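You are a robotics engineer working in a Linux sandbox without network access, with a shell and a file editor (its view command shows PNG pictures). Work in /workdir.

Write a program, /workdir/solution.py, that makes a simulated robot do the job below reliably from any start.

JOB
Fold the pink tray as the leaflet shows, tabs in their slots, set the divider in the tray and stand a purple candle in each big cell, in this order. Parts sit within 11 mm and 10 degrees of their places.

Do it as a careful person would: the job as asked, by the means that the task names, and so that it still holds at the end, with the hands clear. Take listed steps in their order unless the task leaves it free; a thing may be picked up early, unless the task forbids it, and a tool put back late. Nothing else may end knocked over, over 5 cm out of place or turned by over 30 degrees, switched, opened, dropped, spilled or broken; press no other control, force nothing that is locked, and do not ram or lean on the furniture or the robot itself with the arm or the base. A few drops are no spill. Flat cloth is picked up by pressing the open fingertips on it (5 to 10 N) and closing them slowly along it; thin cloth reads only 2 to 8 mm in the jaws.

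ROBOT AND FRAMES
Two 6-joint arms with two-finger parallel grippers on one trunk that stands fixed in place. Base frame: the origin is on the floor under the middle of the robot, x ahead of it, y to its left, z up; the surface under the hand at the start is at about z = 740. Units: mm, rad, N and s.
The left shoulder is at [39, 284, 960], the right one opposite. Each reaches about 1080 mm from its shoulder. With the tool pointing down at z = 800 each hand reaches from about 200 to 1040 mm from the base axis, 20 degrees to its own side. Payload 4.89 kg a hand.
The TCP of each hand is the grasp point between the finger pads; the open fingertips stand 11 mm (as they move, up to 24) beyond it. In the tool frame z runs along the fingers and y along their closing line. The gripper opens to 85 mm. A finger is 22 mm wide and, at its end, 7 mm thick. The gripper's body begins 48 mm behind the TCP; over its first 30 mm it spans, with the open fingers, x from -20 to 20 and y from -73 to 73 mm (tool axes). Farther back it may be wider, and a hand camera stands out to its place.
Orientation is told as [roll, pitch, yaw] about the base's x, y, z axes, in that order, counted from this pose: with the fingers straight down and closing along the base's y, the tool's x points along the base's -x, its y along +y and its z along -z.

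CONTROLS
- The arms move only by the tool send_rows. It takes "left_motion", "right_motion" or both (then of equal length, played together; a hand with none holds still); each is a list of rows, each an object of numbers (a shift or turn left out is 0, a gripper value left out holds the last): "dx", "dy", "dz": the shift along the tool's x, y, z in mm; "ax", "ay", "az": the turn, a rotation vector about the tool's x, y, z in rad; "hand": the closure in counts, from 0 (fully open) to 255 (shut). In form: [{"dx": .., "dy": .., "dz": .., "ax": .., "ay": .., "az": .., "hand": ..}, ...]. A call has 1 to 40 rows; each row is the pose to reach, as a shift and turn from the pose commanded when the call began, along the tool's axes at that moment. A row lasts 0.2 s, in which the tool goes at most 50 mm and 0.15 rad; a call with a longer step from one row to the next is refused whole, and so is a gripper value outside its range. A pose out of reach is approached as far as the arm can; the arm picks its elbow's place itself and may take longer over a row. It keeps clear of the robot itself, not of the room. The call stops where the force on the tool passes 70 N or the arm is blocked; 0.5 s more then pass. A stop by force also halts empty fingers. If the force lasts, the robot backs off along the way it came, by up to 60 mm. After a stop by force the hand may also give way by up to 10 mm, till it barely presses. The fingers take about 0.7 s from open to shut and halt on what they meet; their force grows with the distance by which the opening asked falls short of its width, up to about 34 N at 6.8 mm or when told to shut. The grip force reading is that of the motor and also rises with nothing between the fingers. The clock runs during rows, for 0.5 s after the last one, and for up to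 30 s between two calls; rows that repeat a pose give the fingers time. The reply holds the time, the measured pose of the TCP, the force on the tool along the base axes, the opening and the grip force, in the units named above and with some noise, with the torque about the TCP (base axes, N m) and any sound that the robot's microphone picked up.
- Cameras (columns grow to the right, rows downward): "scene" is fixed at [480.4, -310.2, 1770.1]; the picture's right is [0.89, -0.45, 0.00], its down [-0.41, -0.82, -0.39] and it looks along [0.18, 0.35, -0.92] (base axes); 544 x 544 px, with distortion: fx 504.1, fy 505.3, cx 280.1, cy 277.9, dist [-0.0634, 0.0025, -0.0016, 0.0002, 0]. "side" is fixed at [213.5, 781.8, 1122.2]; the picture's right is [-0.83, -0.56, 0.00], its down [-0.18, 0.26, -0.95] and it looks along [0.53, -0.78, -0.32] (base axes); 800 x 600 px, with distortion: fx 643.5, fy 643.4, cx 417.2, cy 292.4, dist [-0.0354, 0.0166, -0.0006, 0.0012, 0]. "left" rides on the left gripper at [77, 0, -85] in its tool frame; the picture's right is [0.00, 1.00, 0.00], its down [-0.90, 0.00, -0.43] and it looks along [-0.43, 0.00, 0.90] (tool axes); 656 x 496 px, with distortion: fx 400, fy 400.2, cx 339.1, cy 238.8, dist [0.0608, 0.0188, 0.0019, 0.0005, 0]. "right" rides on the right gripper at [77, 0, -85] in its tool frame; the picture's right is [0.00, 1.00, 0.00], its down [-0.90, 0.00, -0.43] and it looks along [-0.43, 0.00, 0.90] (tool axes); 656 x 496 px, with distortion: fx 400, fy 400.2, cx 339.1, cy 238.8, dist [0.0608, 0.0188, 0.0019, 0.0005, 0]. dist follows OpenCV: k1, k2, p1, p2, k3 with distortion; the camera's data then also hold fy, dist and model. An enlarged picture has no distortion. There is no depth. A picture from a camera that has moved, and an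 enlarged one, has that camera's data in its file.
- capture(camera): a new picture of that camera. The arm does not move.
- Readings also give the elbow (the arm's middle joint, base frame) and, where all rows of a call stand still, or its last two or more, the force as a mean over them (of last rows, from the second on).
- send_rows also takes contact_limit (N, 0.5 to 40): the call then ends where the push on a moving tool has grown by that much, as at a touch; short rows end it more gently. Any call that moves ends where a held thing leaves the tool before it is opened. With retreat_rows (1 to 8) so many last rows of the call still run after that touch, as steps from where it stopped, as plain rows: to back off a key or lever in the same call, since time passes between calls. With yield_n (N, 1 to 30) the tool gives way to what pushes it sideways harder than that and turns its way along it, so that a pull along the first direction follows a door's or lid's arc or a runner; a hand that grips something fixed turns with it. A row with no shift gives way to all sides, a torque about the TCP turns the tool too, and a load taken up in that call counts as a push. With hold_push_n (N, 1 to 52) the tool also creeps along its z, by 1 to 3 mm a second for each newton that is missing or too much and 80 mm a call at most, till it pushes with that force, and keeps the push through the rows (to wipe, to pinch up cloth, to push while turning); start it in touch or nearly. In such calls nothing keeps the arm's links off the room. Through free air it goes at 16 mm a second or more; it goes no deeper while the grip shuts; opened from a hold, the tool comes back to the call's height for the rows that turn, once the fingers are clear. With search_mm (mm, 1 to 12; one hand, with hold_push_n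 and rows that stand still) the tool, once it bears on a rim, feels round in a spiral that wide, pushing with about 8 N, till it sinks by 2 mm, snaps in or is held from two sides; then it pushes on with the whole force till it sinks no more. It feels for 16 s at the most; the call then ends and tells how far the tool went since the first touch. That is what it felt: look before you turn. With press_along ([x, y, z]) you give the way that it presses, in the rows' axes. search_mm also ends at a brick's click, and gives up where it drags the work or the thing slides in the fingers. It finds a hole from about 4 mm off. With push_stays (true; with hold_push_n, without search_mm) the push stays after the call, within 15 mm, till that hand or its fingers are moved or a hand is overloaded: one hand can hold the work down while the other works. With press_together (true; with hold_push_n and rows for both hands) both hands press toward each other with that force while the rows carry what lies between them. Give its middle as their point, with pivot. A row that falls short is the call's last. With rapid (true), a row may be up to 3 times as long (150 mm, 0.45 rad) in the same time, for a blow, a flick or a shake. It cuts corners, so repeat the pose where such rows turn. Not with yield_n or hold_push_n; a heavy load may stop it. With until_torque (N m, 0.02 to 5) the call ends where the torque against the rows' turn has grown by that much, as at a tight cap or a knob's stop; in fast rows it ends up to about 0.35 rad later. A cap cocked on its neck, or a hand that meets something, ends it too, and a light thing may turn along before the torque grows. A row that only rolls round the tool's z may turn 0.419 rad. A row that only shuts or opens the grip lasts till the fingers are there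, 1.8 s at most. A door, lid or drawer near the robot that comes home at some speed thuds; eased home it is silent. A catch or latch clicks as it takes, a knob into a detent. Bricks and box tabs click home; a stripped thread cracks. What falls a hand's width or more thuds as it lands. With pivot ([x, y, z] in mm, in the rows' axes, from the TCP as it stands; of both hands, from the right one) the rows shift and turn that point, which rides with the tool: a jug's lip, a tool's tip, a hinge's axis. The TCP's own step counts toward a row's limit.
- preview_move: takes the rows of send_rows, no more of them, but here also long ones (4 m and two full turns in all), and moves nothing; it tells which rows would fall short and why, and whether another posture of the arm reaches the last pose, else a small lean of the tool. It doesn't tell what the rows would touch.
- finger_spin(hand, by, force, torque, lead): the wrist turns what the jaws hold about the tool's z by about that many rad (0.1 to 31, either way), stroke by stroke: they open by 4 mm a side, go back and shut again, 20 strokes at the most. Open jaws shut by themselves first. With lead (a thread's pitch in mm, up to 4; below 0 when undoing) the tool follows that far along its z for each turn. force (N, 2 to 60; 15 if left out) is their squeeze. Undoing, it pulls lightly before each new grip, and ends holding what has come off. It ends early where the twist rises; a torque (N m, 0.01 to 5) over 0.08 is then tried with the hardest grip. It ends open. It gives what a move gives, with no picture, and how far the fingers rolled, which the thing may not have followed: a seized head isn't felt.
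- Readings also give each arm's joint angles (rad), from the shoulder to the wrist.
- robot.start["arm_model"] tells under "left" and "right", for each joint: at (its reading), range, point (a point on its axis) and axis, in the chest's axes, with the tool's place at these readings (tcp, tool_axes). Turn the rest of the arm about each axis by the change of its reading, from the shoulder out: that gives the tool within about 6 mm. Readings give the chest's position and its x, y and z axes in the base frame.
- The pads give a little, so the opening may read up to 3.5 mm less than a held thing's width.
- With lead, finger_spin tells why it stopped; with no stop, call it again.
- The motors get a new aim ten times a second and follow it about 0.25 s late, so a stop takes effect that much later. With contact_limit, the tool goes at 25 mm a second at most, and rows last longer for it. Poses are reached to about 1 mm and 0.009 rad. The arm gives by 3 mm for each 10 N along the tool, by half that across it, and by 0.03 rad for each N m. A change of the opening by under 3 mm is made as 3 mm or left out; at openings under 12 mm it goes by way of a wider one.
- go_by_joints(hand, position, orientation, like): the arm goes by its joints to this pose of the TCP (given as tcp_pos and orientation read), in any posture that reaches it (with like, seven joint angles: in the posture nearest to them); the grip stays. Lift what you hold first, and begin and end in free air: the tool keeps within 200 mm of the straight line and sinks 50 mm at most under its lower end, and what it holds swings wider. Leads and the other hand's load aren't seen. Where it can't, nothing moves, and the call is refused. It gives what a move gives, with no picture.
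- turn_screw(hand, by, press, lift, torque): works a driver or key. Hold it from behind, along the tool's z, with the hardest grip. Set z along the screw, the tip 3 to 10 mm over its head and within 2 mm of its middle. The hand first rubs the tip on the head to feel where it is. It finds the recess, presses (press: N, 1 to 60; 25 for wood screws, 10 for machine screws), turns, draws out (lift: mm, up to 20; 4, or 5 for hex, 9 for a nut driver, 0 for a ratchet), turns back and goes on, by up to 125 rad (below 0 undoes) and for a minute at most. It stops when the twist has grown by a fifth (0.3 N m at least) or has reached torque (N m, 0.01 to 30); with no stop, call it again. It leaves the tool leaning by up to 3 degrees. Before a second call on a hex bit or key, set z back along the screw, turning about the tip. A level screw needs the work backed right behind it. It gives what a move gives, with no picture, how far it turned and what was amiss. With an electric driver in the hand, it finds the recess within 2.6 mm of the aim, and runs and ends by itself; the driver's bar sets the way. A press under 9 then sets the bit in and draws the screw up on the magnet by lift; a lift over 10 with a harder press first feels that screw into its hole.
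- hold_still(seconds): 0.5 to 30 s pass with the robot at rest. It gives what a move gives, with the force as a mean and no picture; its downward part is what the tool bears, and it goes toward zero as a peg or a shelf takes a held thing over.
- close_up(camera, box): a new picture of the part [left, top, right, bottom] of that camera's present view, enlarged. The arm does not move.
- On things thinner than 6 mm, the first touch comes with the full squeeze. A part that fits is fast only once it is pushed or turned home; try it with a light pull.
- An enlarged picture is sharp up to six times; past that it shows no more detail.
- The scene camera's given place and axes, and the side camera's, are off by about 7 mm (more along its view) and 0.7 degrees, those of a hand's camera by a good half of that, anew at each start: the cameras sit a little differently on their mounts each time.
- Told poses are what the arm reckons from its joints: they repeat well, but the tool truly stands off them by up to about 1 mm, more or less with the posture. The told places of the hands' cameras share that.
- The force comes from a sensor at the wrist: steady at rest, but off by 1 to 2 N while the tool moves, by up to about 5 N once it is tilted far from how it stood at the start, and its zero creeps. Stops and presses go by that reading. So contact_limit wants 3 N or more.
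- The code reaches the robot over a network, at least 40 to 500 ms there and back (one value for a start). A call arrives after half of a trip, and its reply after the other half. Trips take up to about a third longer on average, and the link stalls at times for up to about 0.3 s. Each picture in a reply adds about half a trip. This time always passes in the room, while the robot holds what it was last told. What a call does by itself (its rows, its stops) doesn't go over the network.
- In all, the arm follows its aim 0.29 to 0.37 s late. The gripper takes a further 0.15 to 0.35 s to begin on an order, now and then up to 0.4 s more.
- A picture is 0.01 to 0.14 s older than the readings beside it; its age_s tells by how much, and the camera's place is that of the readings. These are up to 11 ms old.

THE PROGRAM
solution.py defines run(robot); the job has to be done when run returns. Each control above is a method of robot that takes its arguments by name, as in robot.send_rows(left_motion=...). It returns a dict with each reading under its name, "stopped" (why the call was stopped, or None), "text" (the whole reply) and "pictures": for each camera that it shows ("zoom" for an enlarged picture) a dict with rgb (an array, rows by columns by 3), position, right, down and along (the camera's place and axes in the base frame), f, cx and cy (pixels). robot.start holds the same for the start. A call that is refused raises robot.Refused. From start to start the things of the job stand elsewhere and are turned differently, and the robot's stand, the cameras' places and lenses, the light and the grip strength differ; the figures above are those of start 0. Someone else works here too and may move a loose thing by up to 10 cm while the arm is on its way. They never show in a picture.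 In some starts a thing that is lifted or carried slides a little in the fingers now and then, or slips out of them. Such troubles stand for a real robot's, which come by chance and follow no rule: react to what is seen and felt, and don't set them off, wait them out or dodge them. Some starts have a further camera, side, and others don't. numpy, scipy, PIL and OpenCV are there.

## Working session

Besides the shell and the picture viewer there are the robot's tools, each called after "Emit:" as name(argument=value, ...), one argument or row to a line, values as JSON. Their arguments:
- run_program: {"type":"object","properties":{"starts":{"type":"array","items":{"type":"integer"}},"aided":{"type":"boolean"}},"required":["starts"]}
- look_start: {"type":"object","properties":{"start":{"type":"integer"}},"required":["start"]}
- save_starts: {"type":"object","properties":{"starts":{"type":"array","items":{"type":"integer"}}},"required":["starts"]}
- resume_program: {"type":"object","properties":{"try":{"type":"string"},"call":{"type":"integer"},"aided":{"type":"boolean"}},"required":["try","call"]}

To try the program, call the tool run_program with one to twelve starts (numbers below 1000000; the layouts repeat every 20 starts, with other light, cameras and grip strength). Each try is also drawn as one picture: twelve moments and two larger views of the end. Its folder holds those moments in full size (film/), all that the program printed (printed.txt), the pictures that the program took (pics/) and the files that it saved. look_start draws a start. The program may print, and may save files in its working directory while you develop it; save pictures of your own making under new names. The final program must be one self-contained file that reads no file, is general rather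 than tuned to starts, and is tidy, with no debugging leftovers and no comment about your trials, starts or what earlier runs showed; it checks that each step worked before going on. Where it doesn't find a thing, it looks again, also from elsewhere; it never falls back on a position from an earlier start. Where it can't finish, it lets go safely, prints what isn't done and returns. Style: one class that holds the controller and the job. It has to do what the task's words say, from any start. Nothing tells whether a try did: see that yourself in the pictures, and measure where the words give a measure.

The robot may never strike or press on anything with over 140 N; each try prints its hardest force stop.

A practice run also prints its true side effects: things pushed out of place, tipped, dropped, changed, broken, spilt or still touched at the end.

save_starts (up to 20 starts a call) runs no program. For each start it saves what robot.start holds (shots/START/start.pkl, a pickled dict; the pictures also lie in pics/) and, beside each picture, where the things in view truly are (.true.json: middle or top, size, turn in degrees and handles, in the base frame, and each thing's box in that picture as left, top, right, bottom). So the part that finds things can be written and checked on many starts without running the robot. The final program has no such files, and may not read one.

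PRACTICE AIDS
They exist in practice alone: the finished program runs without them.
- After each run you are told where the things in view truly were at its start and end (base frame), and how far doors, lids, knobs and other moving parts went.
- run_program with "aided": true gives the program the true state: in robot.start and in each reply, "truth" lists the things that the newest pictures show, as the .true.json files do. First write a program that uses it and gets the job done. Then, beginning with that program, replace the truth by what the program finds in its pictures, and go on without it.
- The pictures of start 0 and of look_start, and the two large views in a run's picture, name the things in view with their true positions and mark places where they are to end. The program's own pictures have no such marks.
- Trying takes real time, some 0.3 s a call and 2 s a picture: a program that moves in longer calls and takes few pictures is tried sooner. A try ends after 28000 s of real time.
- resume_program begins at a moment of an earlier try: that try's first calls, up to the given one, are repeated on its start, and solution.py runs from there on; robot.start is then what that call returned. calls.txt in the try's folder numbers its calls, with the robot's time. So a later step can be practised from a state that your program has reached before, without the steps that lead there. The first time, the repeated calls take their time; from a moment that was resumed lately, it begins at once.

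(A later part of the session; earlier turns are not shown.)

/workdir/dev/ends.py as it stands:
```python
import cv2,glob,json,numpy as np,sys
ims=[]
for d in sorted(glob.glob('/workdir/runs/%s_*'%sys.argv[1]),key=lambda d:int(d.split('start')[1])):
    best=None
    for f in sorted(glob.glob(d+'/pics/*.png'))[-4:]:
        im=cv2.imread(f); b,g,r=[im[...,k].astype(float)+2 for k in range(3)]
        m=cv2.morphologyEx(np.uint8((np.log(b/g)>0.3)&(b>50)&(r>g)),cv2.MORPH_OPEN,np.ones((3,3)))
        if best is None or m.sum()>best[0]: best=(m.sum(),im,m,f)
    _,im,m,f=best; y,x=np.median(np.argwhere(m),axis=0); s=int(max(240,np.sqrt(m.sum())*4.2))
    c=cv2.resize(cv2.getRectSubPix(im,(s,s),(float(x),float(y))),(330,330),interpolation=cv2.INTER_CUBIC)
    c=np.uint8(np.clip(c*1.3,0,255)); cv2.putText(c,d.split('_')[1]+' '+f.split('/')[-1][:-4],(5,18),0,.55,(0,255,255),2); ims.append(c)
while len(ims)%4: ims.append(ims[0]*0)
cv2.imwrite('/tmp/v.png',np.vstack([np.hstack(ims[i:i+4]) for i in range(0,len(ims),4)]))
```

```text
truly, at the start (base frame, mm): pink tray middle [679.0, 169.0, 741.0], turned 104.0 degrees; card divider middle [557.0, -217.0, 762.0], turned -133.0 degrees; blossom candle middle [733.0, -132.0, 773.0], turned -23.0 degrees; blossom candle middle [714.0, -222.0, 773.0], turned -71.0 degrees; blossom candle middle [782.0, -338.0, 760.0], turned -93.0 degrees; pink tray back wall middle [602.0, 150.0, 741.0], turned to -0.0 degrees (shut 90.0, open 0.0); pink tray left back ear middle [629.0, 46.0, 741.0], turned to 0.0 degrees (shut 90.0, open 0.0); pink tray right back ear middle [578.0, 255.0, 741.0], turned to -0.0 degrees (shut 90.0, open 0.0); candle board middle [644.0, -221.0, 746.0], turned -91.0 degrees; pink tray left outer wall middle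 [705.0, 63.0, 741.0], turned to 0.0 degrees (shut 90.0, open 0.0); pink tray right outer wall middle [653.0, 275.0, 741.0], turned to 0.0 degrees (shut 90.0, open 0.0); pink tray left wall top middle [711.0, 37.0, 741.0], turned to -0.0 degrees (shut 90.0, open 0.0); pink tray right wall top middle [647.0, 300.0, 741.0], turned to -0.0 degrees (shut 90.0, open 0.0); pink tray left inner wall middle [717.0, 13.0, 741.0], turned to -0.0 degrees (shut 90.0, open 0.0); pink tray front wall middle [756.0, 188.0, 741.0], turned to -0.0 degrees (shut 90.0, open 0.0); pink tray right inner wall middle [641.0, 325.0, 741.0], turned to -0.0 degrees (shut 90.0, open 0.0)
truly, at the end (base frame, mm): pink tray middle [578.0, 59.0, 741.0], turned -179.0 degrees; card divider middle [577.0, 60.0, 751.0], turned 1.0 degrees; blossom candle middle [632.0, 61.0, 762.0], turned -45.0 degrees; blossom candle middle [577.0, 61.0, 762.0], turned -87.0 degrees; blossom candle middle [524.0, 59.0, 762.0], turned 89.0 degrees; candle board middle [644.0, -221.0, 746.0], turned -91.0 degrees; pink tray right back ear middle [495.0, 26.0, 763.0], turned to 89.5 degrees (shut 90.0, open 0.0); pink tray front wall middle [577.0, 115.0, 765.0], turned to 89.3 degrees (shut 90.0, open 0.0); pink tray right front ear middle [494.0, 90.0, 763.0], turned to 89.5 degrees (shut 90.0, open 0.0); pink tray back wall middle [579.0, 3.0, 765.0], turned to 89.3 degrees (shut 90.0, open 0.0); pink tray right wall top middle [495.0, 58.0, 788.0], turned to 94.3 degrees (shut 90.0, open 0.0)
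truly, parts that move: pink tray back wall turns from 90 (shut) to 0 (open) degrees: -0 at the start, -0 to 140 on the way, 89.3 at the end; pink tray left back ear turns from 90 (shut) to 0 (open) degrees: 0 at the start, -5.3 to 158.2 on the way, 89.5 at the end; pink tray right back ear turns from 90 (shut) to 0 (open) degrees: -0 at the start, -5.3 to 156.2 on the way, 89.5 at the end; pink tray left outer wall turns from 90 (shut) to 0 (open) degrees: 0 at the start, -0.1 to 90.6 on the way, 89.4 at the end; pink tray right outer wall turns from 90 (shut) to 0 (open) degrees: 0 at the start, 0 to 90.6 on the way, 89.4 at the end; pink tray left wall top turns from 90 (shut) to 0 (open) degrees: -0 at the start, -0 to 96.9 on the way, 95.3 at the end; pink tray right wall top turns from 90 (shut) to 0 (open) degrees: -0 at the start, -0 to 95.8 on the way, 94.3 at the end; pink tray left inner wall turns from 90 (shut) to 0 (open) degrees: -0 at the start, -0 to 130 on the way, 83.8 at the end
The job is done.

start 29373: the program ran to its end; ended at 860 s after 357 calls; force stops 0; side effects: none; picture: runs/062_start29373/film.png
truly, at the start (base frame, mm): pink tray middle [698.0, 264.0, 741.0], turned -85.0 degrees; card divider middle [577.0, -66.0, 762.0], turned 43.0 degrees; blossom candle middle [751.0, -76.0, 773.0], turned 26.0 degrees; blossom candle middle [690.0, -183.0, 773.0], turned -40.0 degrees; blossom candle middle [807.0, -199.0, 759.0], turned -103.0 degrees; candle board middle [684.0, -103.0, 746.0], turned -103.0 degrees; pink tray front wall middle [619.0, 256.0, 741.0], turned to -0.0 degrees (shut 90.0, open 0.0); pink tray left front ear middle [610.0, 364.0, 741.0], turned to -0.0 degrees (shut 90.0, open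 0.0); pink tray left outer wall middle [688.0, 373.0, 741.0], turned to 0.0 degrees (shut 90.0, open 0.0); pink tray right front ear middle [631.0, 149.0, 741.0], turned to -0.0 degrees (shut 90.0, open 0.0); pink tray left wall top middle [685.0, 399.0, 741.0], turned to -0.0 degrees (shut 90.0, open 0.0); pink tray left inner wall middle [683.0, 424.0, 741.0], turned to -0.0 degrees (shut 90.0, open 0.0); pink tray right outer wall middle [708.0, 155.0, 741.0], turned to 0.0 degrees (shut 90.0, open 0.0); pink tray back wall middle [777.0, 271.0, 741.0], turned to -0.0 degrees (shut 90.0, open 0.0); pink tray right wall top middle [711.0, 129.0, 741.0], turned to -0.0 degrees (shut 90.0, open 0.0); pink tray left back ear middle [766.0, 378.0, 741.0], turned to 0.0 degrees (shut 90.0, open 0.0)
truly, at the end (base frame, mm): pink tray middle [578.0, 158.0, 741.0], turned 5.0 degrees; card divider middle [579.0, 158.0, 751.0], turned 5.0 degrees; blossom candle middle [632.0, 163.0, 762.0], turned 5.0 degrees; blossom candle middle [579.0, 158.0, 762.0], turned -55.0 degrees; blossom candle middle [525.0, 153.0, 762.0], turned 76.0 degrees; candle board middle [684.0, -103.0, 746.0], turned -103.0 degrees; pink tray back wall middle [573.0, 215.0, 765.0], turned to 89.3 degrees (shut 90.0, open 0.0); pink tray left back ear middle [492.0, 183.0, 763.0], turned to 89.5 degrees (shut 90.0, open 0.0)
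truly, parts that move: pink tray front wall turns from 90 (shut) to 0 (open) degrees: -0 at the start, -0 to 139.4 on the way, 89.3 at the end; pink tray left front ear turns from 90 (shut) to 0 (open) degrees: -0 at the start, -4.2 to 151.3 on the way, 89.5 at the end; pink tray left outer wall turns from 90 (shut) to 0 (open) degrees: 0 at the start, 0 to 90.5 on the way, 89.5 at the end; pink tray right front ear turns from 90 (shut) to 0 (open) degrees: -0 at the start, -4.2 to 153.7 on the way, 89.5 at the end; pink tray left wall top turns from 90 (shut) to 0 (open) degrees: -0 at the start, -0 to 103.7 on the way, 95.6 at the end; pink tray left inner wall turns from 90 (shut) to 0 (open) degrees: -0 at the start, -0.2 to 101.6 on the way, 84.8 at the end; pink tray right outer wall turns from 90 (shut) to 0 (open) degrees: 0 at the start, -0.1 to 90.6 on the way, 89.4 at the end; pink tray back wall turns from 90 (shut) to 0 (open) degrees: -0 at the start, -0 to 139.1 on the way, 89.3 at the end
The job is done.

start 30395: the program ran to its end; ended at 697 s after 329 calls; force stops 0; side effects: none; picture: runs/062_start30395/film.png
truly, at the start (base frame, mm): pink tray middle [653.0, 224.0, 741.0], turned 59.0 degrees; card divider middle [587.0, -128.0, 762.0], turned 144.0 degrees; blossom candle middle [779.0, -118.0, 773.0], turned 179.0 degrees; blossom candle middle [737.0, -179.0, 773.0], turned -74.0 degrees; blossom candle middle [602.0, -257.0, 773.0], turned 151.0 degrees; candle board middle [667.0, -174.0, 746.0], turned -94.0 degrees; pink tray left back ear middle [531.0, 171.0, 741.0], turned to 0.0 degrees (shut 90.0, open 0.0); pink tray left outer wall middle [597.0, 130.0, 741.0], turned to 0.0 degrees (shut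 90.0, open 0.0); pink tray left wall top middle [584.0, 108.0, 741.0], turned to -0.0 degrees (shut 90.0, open 0.0); pink tray left inner wall middle [571.0, 86.0, 741.0], turned to -0.0 degrees (shut 90.0, open 0.0); pink tray back wall middle [585.0, 265.0, 741.0], turned to -0.0 degrees (shut 90.0, open 0.0); pink tray left front ear middle [665.0, 92.0, 741.0], turned to -0.0 degrees (shut 90.0, open 0.0); pink tray front wall middle [721.0, 183.0, 741.0], turned to -0.0 degrees (shut 90.0, open 0.0); pink tray right back ear middle [641.0, 356.0, 741.0], turned to -0.0 degrees (shut 90.0, open 0.0); pink tray right outer wall middle [709.0, 318.0, 741.0], turned to 0.0 degrees (shut 90.0, open 0.0); pink tray right wall top middle [722.0, 340.0, 741.0], turned to -0.0 degrees (shut 90.0, open 0.0)
truly, at the end (base frame, mm): pink tray middle [577.0, 101.0, 741.0], turned 1.0 degrees; card divider middle [578.0, 101.0, 751.0], turned -179.0 degrees; blossom candle middle [633.0, 101.0, 762.0], turned 158.0 degrees; blossom candle middle [578.0, 101.0, 762.0], turned -92.0 degrees; blossom candle middle [524.0, 100.0, 762.0], turned 136.0 degrees; candle board middle [667.0, -174.0, 746.0], turned -94.0 degrees; pink tray back wall middle [576.0, 157.0, 765.0], turned to 89.3 degrees (shut 90.0, open 0.0); pink tray left back ear middle [493.0, 131.0, 763.0], turned to 89.5 degrees (shut 90.0, open 0.0)
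truly, parts that move: pink tray left back ear turns from 90 (shut) to 0 (open) degrees: 0 at the start, -4.4 to 151.9 on the way, 89.5 at the end; pink tray left outer wall turns from 90 (shut) to 0 (open) degrees: 0 at the start, 0 to 90.5 on the way, 89.4 at the end; pink tray left wall top turns from 90 (shut) to 0 (open) degrees: -0 at the start, -0.1 to 89.5 on the way, 88 at the end; pink tray left inner wall turns from 90 (shut) to 0 (open) degrees: -0 at the start, -0.4 to 130 on the way, 91.1 at the end; pink tray back wall turns from 90 (shut) to 0 (open) degrees: -0 at the start, -0 to 139.5 on the way, 89.3 at the end; pink tray left front ear turns from 90 (shut) to 0 (open) degrees: -0 at the start, -2.5 to 152.3 on the way, 89.5 at the end; pink tray front wall turns from 90 (shut) to 0 (open) degrees: -0 at the start, -0 to 138.5 on the way, 89.3 at the end; pink tray right back ear turns from 90 (shut) to 0 (open) degrees: -0 at the start, -4.4 to 154.1 on the way, 89.5 at the end
The job is done.

start 31416: the program ran to its end; ended at 754 s after 342 calls; force stops 0; side effects: none; picture: runs/062_start31416/film.png
truly, at the start (base frame, mm): pink tray middle [688.0, 309.0, 741.0], turned 103.0 degrees; card divider middle [556.0, -32.0, 762.0], turned 87.0 degrees; blossom candle middle [717.0, -40.0, 773.0], turned -78.0 degrees; blossom candle middle [770.0, -149.0, 773.0], turned 139.0 degrees; blossom candle middle [629.0, -159.0, 773.0], turned 169.0 degrees; candle board middle [664.0, -88.0, 746.0], turned -88.0 degrees; pink tray right outer wall middle [664.0, 416.0, 741.0], turned to 0.0 degrees (shut 90.0, open 0.0); pink tray right wall top middle [658.0, 441.0, 741.0], turned to -0.0 degrees (shut 90.0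, open 0.0); pink tray right back ear middle [588.0, 397.0, 741.0], turned to -0.0 degrees (shut 90.0, open 0.0); pink tray right front ear middle [740.0, 431.0, 741.0], turned to -0.0 degrees (shut 90.0, open 0.0); pink tray right inner wall middle [652.0, 466.0, 741.0], turned to -0.0 degrees (shut 90.0, open 0.0); pink tray back wall middle [610.0, 291.0, 741.0], turned to -0.0 degrees (shut 90.0, open 0.0); pink tray front wall middle [766.0, 326.0, 741.0], turned to -0.0 degrees (shut 90.0, open 0.0); pink tray left outer wall middle [712.0, 202.0, 741.0], turned to 0.0 degrees (shut 90.0, open 0.0); pink tray left back ear middle [636.0, 187.0, 741.0], turned to 0.0 degrees (shut 90.0, open 0.0); pink tray left front ear middle [788.0, 221.0, 741.0], turned to -0.0 degrees (shut 90.0, open 0.0)
truly, at the end (base frame, mm): pink tray middle [576.0, 213.0, 741.0], turned -178.0 degrees; card divider middle [576.0, 213.0, 751.0], turned 2.0 degrees; blossom candle middle [630.0, 214.0, 762.0], turned -41.0 degrees; blossom candle middle [522.0, 210.0, 762.0], turned 121.0 degrees; blossom candle middle [576.0, 212.0, 762.0], turned -144.0 degrees; candle board middle [664.0, -88.0, 746.0], turned -88.0 degrees; pink tray front wall middle [574.0, 270.0, 765.0], turned to 89.3 degrees (shut 90.0, open 0.0); pink tray right front ear middle [491.0, 243.0, 763.0], turned to 89.5 degrees (shut 90.0, open 0.0); pink tray right wall top middle [492.0, 211.0, 788.0], turned to 94.8 degrees (shut 90.0, open 0.0)
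truly, parts that move: pink tray right outer wall turns from 90 (shut) to 0 (open) degrees: 0 at the start, 0 to 90.6 on the way, 89.5 at the end; pink tray right wall top turns from 90 (shut) to 0 (open) degrees: -0 at the start, -0 to 103.7 on the way, 94.8 at the end; pink tray right back ear turns from 90 (shut) to 0 (open) degrees: -0 at the start, -3.5 to 153.8 on the way, 89.5 at the end; pink tray right front ear turns from 90 (shut) to 0 (open) degrees: -0 at the start, -9.4 to 153.4 on the way, 89.5 at the end; pink tray right inner wall turns from 90 (shut) to 0 (open) degrees: -0 at the start, -0 to 94.9 on the way, 85.5 at the end; pink tray back wall turns from 90 (shut) to 0 (open) degrees: -0 at the start, -0 to 139.1 on the way, 89.3 at the end; pink tray front wall turns from 90 (shut) to 0 (open) degrees: -0 at the start, -0 to 142 on the way, 89.3 at the end; pink tray left outer wall turns from 90 (shut) to 0 (open) degrees: 0 at the start, 0 to 90.5 on the way, 89.4 at the end
The job is done.

start 32439: the program ran to its end; ended at 739 s after 354 calls; force stops 0; side effects: none; picture: runs/062_start32439/film.png
truly, at the start (base frame, mm): pink tray middle [626.0, 205.0, 741.0], turned 107.0 degrees; card divider middle [562.0, -24.0, 759.0], turned 104.0 degrees; blossom candle middle [783.0, 14.0, 759.0], turned 170.0 degrees; blossom candle middle [736.0, -128.0, 773.0], turned -69.0 degrees; blossom candle middle [775.0, -198.0, 773.0], turned -71.0 degrees; pink tray right outer wall middle [594.0, 310.0, 741.0], turned to 0.0 degrees (shut 90.0, open 0.0); pink tray right back ear middle [520.0, 285.0, 741.0], turned to -0.0 degrees (shut 90.0, open 0.0); pink tray back wall middle [550.0, 182.0, 741.0], turned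 to -0.0 degrees (shut 90.0, open 0.0); pink tray right wall top middle [587.0, 334.0, 741.0], turned to -0.0 degrees (shut 90.0, open 0.0); pink tray right inner wall middle [579.0, 359.0, 741.0], turned to -0.0 degrees (shut 90.0, open 0.0); pink tray right front ear middle [669.0, 331.0, 741.0], turned to -0.0 degrees (shut 90.0, open 0.0); pink tray front wall middle [702.0, 228.0, 741.0], turned to -0.0 degrees (shut 90.0, open 0.0); pink tray left outer wall middle [658.0, 100.0, 741.0], turned to 0.0 degrees (shut 90.0, open 0.0); pink tray left back ear middle [583.0, 79.0, 741.0], turned to 0.0 degrees (shut 90.0, open 0.0); candle board middle [666.0, -129.0, 746.0], turned -89.0 degrees; pink tray left wall top middle [666.0, 75.0, 741.0], turned to -0.0 degrees (shut 90.0, open 0.0)
truly, at the end (base frame, mm): pink tray middle [581.0, 218.0, 741.0], turned -177.0 degrees; card divider middle [580.0, 218.0, 751.0], turned 2.0 degrees; blossom candle middle [636.0, 220.0, 762.0], turned 58.0 degrees; blossom candle middle [581.0, 218.0, 762.0], turned -90.0 degrees; blossom candle middle [527.0, 215.0, 762.0], turned -85.0 degrees; candle board middle [666.0, -129.0, 746.0], turned -89.0 degrees; pink tray front wall middle [578.0, 275.0, 765.0], turned to 89.3 degrees (shut 90.0, open 0.0); pink tray right front ear middle [496.0, 247.0, 763.0], turned to 89.5 degrees (shut 90.0, open 0.0)
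truly, parts that move: pink tray right outer wall turns from 90 (shut) to 0 (open) degrees: 0 at the start, 0 to 90.5 on the way, 89.4 at the end; pink tray right back ear turns from 90 (shut) to 0 (open) degrees: -0 at the start, -2.7 to 153.2 on the way, 89.5 at the end; pink tray back wall turns from 90 (shut) to 0 (open) degrees: -0 at the start, -0 to 138.6 on the way, 89.3 at the end; pink tray right wall top turns from 90 (shut) to 0 (open) degrees: -0 at the start, -0.3 to 90.5 on the way, 89 at the end; pink tray right inner wall turns from 90 (shut) to 0 (open) degrees: -0 at the start, -0.6 to 133.4 on the way, 90.1 at the end; pink tray right front ear turns from 90 (shut) to 0 (open) degrees: -0 at the start, -6.9 to 152.6 on the way, 89.5 at the end; pink tray front wall turns from 90 (shut) to 0 (open) degrees: -0 at the start, -0 to 140.8 on the way, 89.3 at the end; pink tray left outer wall turns from 90 (shut) to 0 (open) degrees: 0 at the start, -0.1 to 90.5 on the way, 89.4 at the end
The job is done.

start 33445: the program ran to its end; ended at 838 s after 390 calls; force stops 0; side effects: none; picture: runs/062_start33445/film.png
truly, at the start (base frame, mm): pink tray middle [634.0, 387.0, 741.0], turned 90.0 degrees; card divider middle [614.0, -68.0, 762.0], turned -29.0 degrees; blossom candle middle [721.0, 77.0, 773.0], turned -51.0 degrees; blossom candle middle [614.0, 68.0, 773.0], turned 108.0 degrees; blossom candle middle [783.0, -146.0, 759.0], turned -173.0 degrees; candle board middle [680.0, -6.0, 746.0], turned -90.0 degrees; pink tray front wall middle [714.0, 387.0, 741.0], turned to -0.0 degrees (shut 90.0, open 0.0); pink tray back wall middle [554.0, 386.0, 741.0], turned to -0.0 degrees (shut 90.0, open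 0.0); pink tray right outer wall middle [634.0, 496.0, 741.0], turned to 0.0 degrees (shut 90.0, open 0.0); pink tray right front ear middle [712.0, 495.0, 741.0], turned to -0.0 degrees (shut 90.0, open 0.0); pink tray left outer wall middle [635.0, 277.0, 741.0], turned to 0.0 degrees (shut 90.0, open 0.0); pink tray left front ear middle [713.0, 280.0, 741.0], turned to -0.0 degrees (shut 90.0, open 0.0); pink tray right wall top middle [633.0, 522.0, 741.0], turned to -0.0 degrees (shut 90.0, open 0.0); pink tray left wall top middle [635.0, 252.0, 741.0], turned to -0.0 degrees (shut 90.0, open 0.0); pink tray right back ear middle [556.0, 494.0, 741.0], turned to -0.0 degrees (shut 90.0, open 0.0); pink tray left back ear middle [557.0, 279.0, 741.0], turned to 0.0 degrees (shut 90.0, open 0.0)
truly, at the end (base frame, mm): pink tray middle [577.0, 248.0, 741.0], turned -179.0 degrees; card divider middle [578.0, 248.0, 751.0], turned 1.0 degrees; blossom candle middle [579.0, 247.0, 762.0], turned -22.0 degrees; blossom candle middle [633.0, 248.0, 762.0], turned 142.0 degrees; blossom candle middle [524.0, 246.0, 762.0], turned 92.0 degrees; pink tray front wall middle [576.0, 305.0, 765.0], turned to 89.3 degrees (shut 90.0, open 0.0); pink tray right front ear middle [493.0, 279.0, 763.0], turned to 89.5 degrees (shut 90.0, open 0.0)
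truly, parts that move: pink tray front wall turns from 90 (shut) to 0 (open) degrees: -0 at the start, -0 to 139.7 on the way, 89.3 at the end; pink tray back wall turns from 90 (shut) to 0 (open) degrees: -0 at the start, -0 to 138.6 on the way, 89.3 at the end; pink tray right outer wall turns from 90 (shut) to 0 (open) degrees: 0 at the start, -0.1 to 90.5 on the way, 89.4 at the end; pink tray right front ear turns from 90 (shut) to 0 (open) degrees: -0 at the start, -4.7 to 153.4 on the way, 89.5 at the end; pink tray left outer wall turns from 90 (shut) to 0 (open) degrees: 0 at the start, -0.1 to 90.4 on the way, 89.4 at the end; pink tray left front ear turns from 90 (shut) to 0 (open) degrees: -0 at the start, -4.7 to 155 on the way, 89.5 at the end; pink tray right wall top turns from 90 (shut) to 0 (open) degrees: -0 at the start, -0.3 to 95.6 on the way, 94.1 at the end; pink tray left wall top turns from 90 (shut) to 0 (open) degrees: -0 at the start, -0 to 90.6 on the way, 90.2 at the end
set divider: it has been moved
check divider: the divider does not lie in the tray
The job is done.

start 34464: the program ran to its end; ended at 856 s after 403 calls; force stops 0; side effects: none; picture: runs/062_start34464/film.png
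truly, at the start (base frame, mm): pink tray middle [633.0, 324.0, 741.0], turned 41.0 degrees; card divider middle [579.0, -103.0, 762.0], turned -40.0 degrees; blossom candle middle [708.0, 13.0, 773.0], turned -38.0 degrees; blossom candle middle [808.0, 4.0, 759.0], turned -80.0 degrees; blossom candle middle [738.0, -148.0, 759.0], turned -175.0 degrees; pink tray left back ear middle [501.0, 312.0, 741.0], turned to 0.0 degrees (shut 90.0, open 0.0); pink tray left outer wall middle [550.0, 252.0, 741.0], turned to 0.0 degrees (shut 90.0, open 0.0); pink tray left wall top middle [531.0, 235.0, 741.0], turned to -0.0 degrees (shut 90.0, open 0.0); pink tray back wall middle [581.0, 384.0, 741.0], turned to -0.0 degrees (shut 90.0, open 0.0); pink tray left inner wall middle [512.0, 219.0, 741.0], turned to -0.0 degrees (shut 90.0, open 0.0); pink tray left front ear middle [603.0, 194.0, 741.0], turned to -0.0 degrees (shut 90.0, open 0.0); pink tray front wall middle [685.0, 264.0, 741.0], turned to -0.0 degrees (shut 90.0, open 0.0); pink tray right back ear middle [663.0, 453.0, 741.0], turned to -0.0 degrees (shut 90.0, open 0.0); pink tray right outer wall middle [716.0, 396.0, 741.0], turned to 0.0 degrees (shut 90.0, open 0.0); candle board middle [662.0, -20.0, 746.0], turned -85.0 degrees; pink tray right wall top middle [735.0, 412.0, 741.0], turned to -0.0 degrees (shut 90.0, open 0.0)
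truly, at the end (base frame, mm): pink tray middle [576.0, 246.0, 741.0], turned 1.0 degrees; card divider middle [578.0, 245.0, 751.0], turned 1.0 degrees; blossom candle middle [632.0, 246.0, 762.0], turned -9.0 degrees; blossom candle middle [578.0, 245.0, 762.0], turned 169.0 degrees; blossom candle middle [523.0, 245.0, 762.0], turned 46.0 degrees; pink tray back wall middle [576.0, 302.0, 765.0], turned to 89.3 degrees (shut 90.0, open 0.0); pink tray left back ear middle [493.0, 277.0, 763.0], turned to 89.5 degrees (shut 90.0, open 0.0)
truly, parts that move: pink tray left back ear turns from 90 (shut) to 0 (open) degrees: 0 at the start, -4.6 to 155.4 on the way, 89.5 at the end; pink tray left outer wall turns from 90 (shut) to 0 (open) degrees: 0 at the start, -0.3 to 90.5 on the way, 89.5 at the end; pink tray left wall top turns from 90 (shut) to 0 (open) degrees: -0 at the start, -0 to 103.3 on the way, 96.9 at the end; pink tray back wall turns from 90 (shut) to 0 (open) degrees: -0 at the start, -0 to 139.6 on the way, 89.3 at the end; pink tray left inner wall turns from 90 (shut) to 0 (open) degrees: -0 at the start, -0 to 98.6 on the way, 83.4 at the end; pink tray left front ear turns from 90 (shut) to 0 (open) degrees: -0 at the start, -6.6 to 151.2 on the way, 89.5 at the end; pink tray front wall turns from 90 (shut) to 0 (open) degrees: -0 at the start, -0 to 140.6 on the way, 89.3 at the end; pink tray right back ear turns from 90 (shut) to 0 (open) degrees: -0 at the start, -4.6 to 153.1 on the way, 89.5 at the end
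move candle: the fingers missed it
The job is done.

start 35494: the program ran to its end; ended at 702 s after 324 calls; force stops 0; side effects: none; picture: runs/062_start35494/film.png
truly, at the start (base frame, mm): pink tray middle [702.0, 345.0, 741.0], turned -54.0 degrees; card divider middle [608.0, -24.0, 762.0], turned -76.0 degrees; blossom candle middle [777.0, 89.0, 773.0], turned 27.0 degrees; blossom candle middle [733.0, -7.0, 773.0], turned 120.0 degrees; blossom candle middle [827.0, -121.0, 766.0], turned 22.0 degrees; pink tray left front ear middle [575.0, 385.0, 741.0], turned to -0.0 degrees (shut 90.0, open 0.0); pink tray left outer wall middle [637.0, 433.0, 741.0], turned to 0.0 degrees (shut 90.0, open 0.0); pink tray front wall middle [638.0, 298.0, 741.0], turned to -0.0 degrees (shut 90.0, open 0.0); pink tray left wall top middle [622.0, 454.0, 741.0], turned to -0.0 degrees (shut 90.0, open 0.0); pink tray left inner wall middle [607.0, 474.0, 741.0], turned to -0.0 degrees (shut 90.0, open 0.0); pink tray left back ear middle [701.0, 478.0, 741.0], turned to 0.0 degrees (shut 90.0, open 0.0); pink tray back wall middle [766.0, 392.0, 741.0], turned to -0.0 degrees (shut 90.0, open 0.0); pink tray right front ear middle [703.0, 212.0, 741.0], turned to -0.0 degrees (shut 90.0, open 0.0); candle board middle [714.0, -18.0, 746.0], turned -82.0 degrees; pink tray right outer wall middle [767.0, 257.0, 741.0], turned to 0.0 degrees (shut 90.0, open 0.0); pink tray right wall top middle [782.0, 236.0, 741.0], turned to -0.0 degrees (shut 90.0, open 0.0)
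truly, at the end (base frame, mm): pink tray middle [605.0, 227.0, 741.0], turned -1.0 degrees; card divider middle [605.0, 226.0, 751.0], turned 179.0 degrees; blossom candle middle [659.0, 225.0, 762.0], turned 51.0 degrees; blossom candle middle [605.0, 226.0, 762.0], turned 152.0 degrees; blossom candle middle [550.0, 227.0, 762.0], turned 4.0 degrees; pink tray left back ear middle [522.0, 260.0, 763.0], turned to 89.5 degrees (shut 90.0, open 0.0); pink tray back wall middle [606.0, 283.0, 765.0], turned to 89.3 degrees (shut 90.0, open 0.0)
truly, parts that move: pink tray left front ear turns from 90 (shut) to 0 (open) degrees: -0 at the start, -3.8 to 153.3 on the way, 89.5 at the end; pink tray left outer wall turns from 90 (shut) to 0 (open) degrees: 0 at the start, -0.1 to 90.5 on the way, 89.4 at the end; pink tray front wall turns from 90 (shut) to 0 (open) degrees: -0 at the start, -0 to 139.2 on the way, 89.3 at the end; pink tray left wall top turns from 90 (shut) to 0 (open) degrees: -0 at the start, -0.1 to 95.4 on the way, 93.9 at the end; pink tray left inner wall turns from 90 (shut) to 0 (open) degrees: -0 at the start, -0 to 128.9 on the way, 85.2 at the end; pink tray left back ear turns from 90 (shut) to 0 (open) degrees: 0 at the start, -3.2 to 152.5 on the way, 89.5 at the end; pink tray back wall turns from 90 (shut) to 0 (open) degrees: -0 at the start, -0 to 138.9 on the way, 89.3 at the end; pink tray right front ear turns from 90 (shut) to 0 (open) degrees: -0 at the start, -3.8 to 156.5 on the way, 89.5 at the end
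The job is done.

start 36518: the program ran to its end; ended at 713 s after 324 calls; force stops 0; side effects: none; picture: runs/062_start36518/film.png
truly, at the start (base frame, mm): pink tray middle [614.0, 328.0, 741.0], turned -41.0 degrees; card divider middle [563.0, -42.0, 762.0], turned -146.0 degrees; blossom candle middle [780.0, 43.0, 766.0], turned 90.0 degrees; blossom candle middle [728.0, -94.0, 773.0], turned 74.0 degrees; blossom candle middle [713.0, -153.0, 773.0], turned 91.0 degrees; pink tray back wall middle [666.0, 388.0, 741.0], turned to -0.0 degrees (shut 90.0, open 0.0); pink tray right back ear middle [746.0, 316.0, 741.0], turned to -0.0 degrees (shut 90.0, open 0.0); pink tray right outer wall middle [697.0, 256.0, 741.0], turned to 0.0 degrees (shut 90.0, open 0.0); pink tray right wall top middle [716.0, 239.0, 741.0], turned to -0.0 degrees (shut 90.0, open 0.0); pink tray right inner wall middle [735.0, 223.0, 741.0], turned to -0.0 degrees (shut 90.0, open 0.0); pink tray left back ear middle [584.0, 457.0, 741.0], turned to 0.0 degrees (shut 90.0, open 0.0); candle board middle [640.0, -46.0, 746.0], turned -100.0 degrees; pink tray front wall middle [562.0, 268.0, 741.0], turned to -0.0 degrees (shut 90.0, open 0.0); pink tray right front ear middle [644.0, 198.0, 741.0], turned to -0.0 degrees (shut 90.0, open 0.0); pink tray left outer wall middle [531.0, 400.0, 741.0], turned to 0.0 degrees (shut 90.0, open 0.0); pink tray left wall top middle [512.0, 416.0, 741.0], turned to -0.0 degrees (shut 90.0, open 0.0)
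truly, at the end (base frame, mm): pink tray middle [580.0, 234.0, 741.0], turned 1.0 degrees; card divider middle [581.0, 234.0, 751.0], turned -180.0 degrees; blossom candle middle [635.0, 234.0, 762.0], turned -125.0 degrees; blossom candle middle [581.0, 234.0, 762.0], turned 49.0 degrees; blossom candle middle [527.0, 233.0, 762.0], turned 69.0 degrees; candle board middle [640.0, -46.0, 746.0], turned -100.0 degrees; pink tray left back ear middle [497.0, 265.0, 763.0], turned to 89.5 degrees (shut 90.0, open 0.0); pink tray back wall middle [580.0, 291.0, 765.0], turned to 89.3 degrees (shut 90.0, open 0.0)
truly, parts that move: pink tray back wall turns from 90 (shut) to 0 (open) degrees: -0 at the start, -0 to 139.5 on the way, 89.3 at the end; pink tray right back ear turns from 90 (shut) to 0 (open) degrees: -0 at the start, -4.3 to 153.6 on the way, 89.5 at the end; pink tray right outer wall turns from 90 (shut) to 0 (open) degrees: 0 at the start, -0.1 to 90.5 on the way, 89.4 at the end; pink tray right wall top turns from 90 (shut) to 0 (open) degrees: -0 at the start, -0 to 90.4 on the way, 88.9 at the end; pink tray right inner wall turns from 90 (shut) to 0 (open) degrees: -0 at the start, -0 to 125.7 on the way, 90.3 at the end; pink tray left back ear turns from 90 (shut) to 0 (open) degrees: 0 at the start, -4.3 to 152.7 on the way, 89.5 at the end; pink tray front wall turns from 90 (shut) to 0 (open) degrees: -0 at the start, -0 to 138 on the way, 89.3 at the end; pink tray right front ear turns from 90 (shut) to 0 (open) degrees: -0 at the start, -1.7 to 154 on the way, 89.5 at the end
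The job is done.
```

```bash
cd /workdir; python dev/ends.py 062; diff solution.py dev/final_v2.py && echo "clean build in place"; grep -n -i "truth\|pickle\|open(\|Dev\b" solution.py; grep -n "#" solution.py | grep -v -- "-----" | cut -c1-170
```

```text
clean build in place
19:# The robot.
33:# Boxes (x, y and z ranges in the tool frame) round the gripper's body, the wrist and the camera.
38:# The card: hinge lines, panel lengths and the outline of an ear (along it, up the wall).
43:# Where each fold's angle stands in the card's state [x, y, yaw, angles ...].
49:# The way (u and z of the inner fingertip's back, opening, tilt in degrees) that rolls an end wall up and
50:# over, catches it from outside with the other finger, and turns its inner wall down between the two.
57:# Places (u, v) beside the flat card that fingers and cameras need while they fold it.
60:# The finished tray, the divider and the board.
67:# A candle, from its middle: the outline as (height, radius), its foot and the blossom's yellow heart.
70:# The tool may be this far off a candle's axis and still stand it in its cell.
73:# The map of the table, and the wood's colour as (ln R/G, ln B/G).
148:    # The pose of a loose thing is [x, y, z, yaw, tilt about x, tilt about y].
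183:    # A waypoint is (TCP position, tool axes, opening or None, mm per row on the way there).
275:            # Card that springs off the fingers stops both arms; the other's press and the rest of the way go on.
662:        # Of the large things, the board lies within the wood; the leaflet slopes up from its far border.
735:        # The card turns with the fingers only while it slides, so they also go to and fro along it.
928:            # The tabs slide over the floor to their slots only while the press is light.
```

View /tmp/v.png

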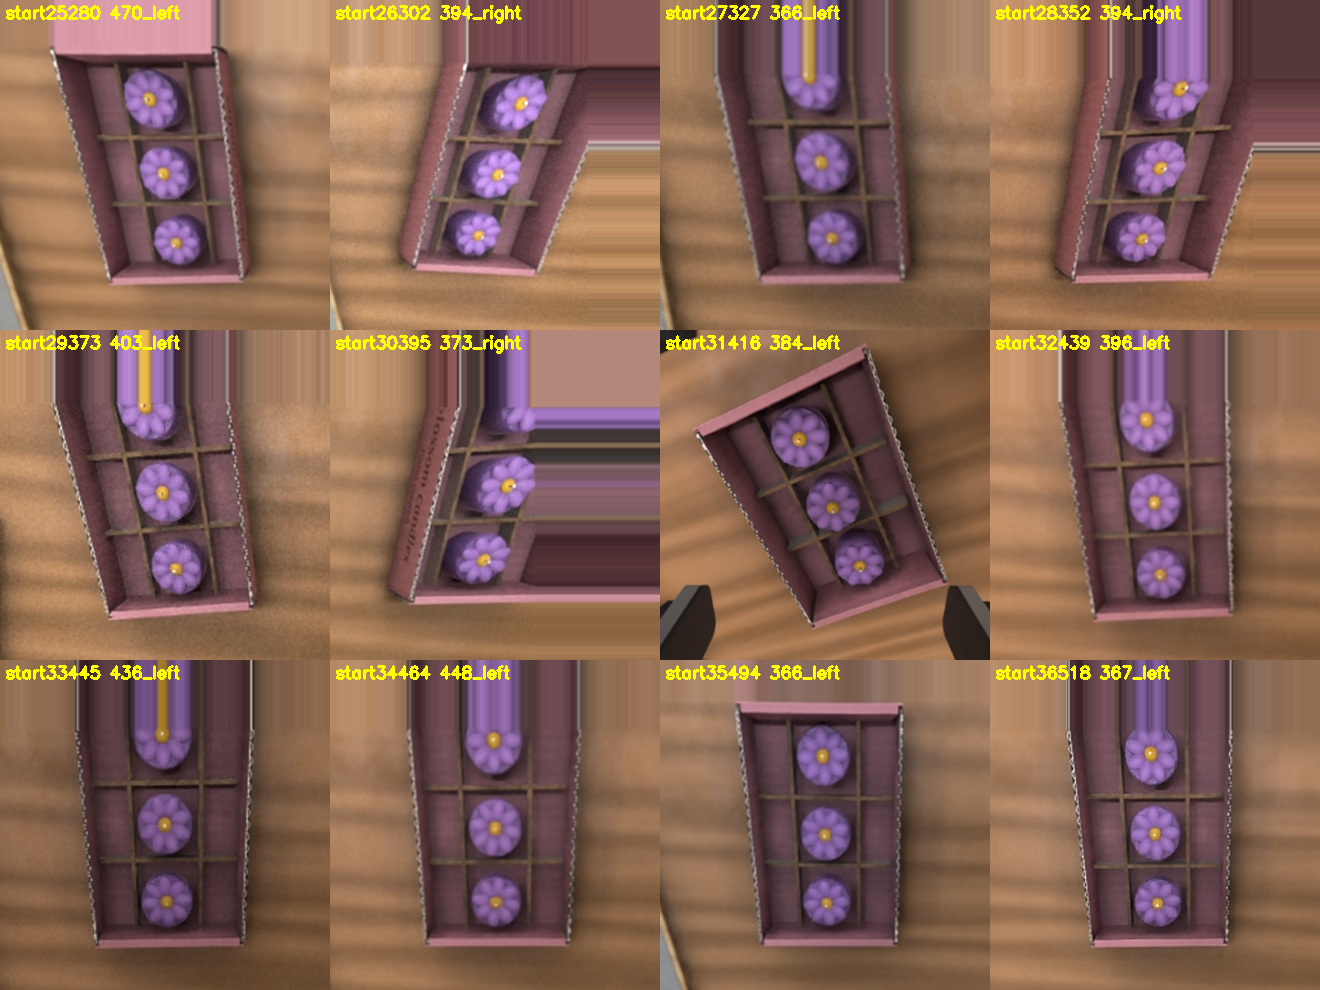

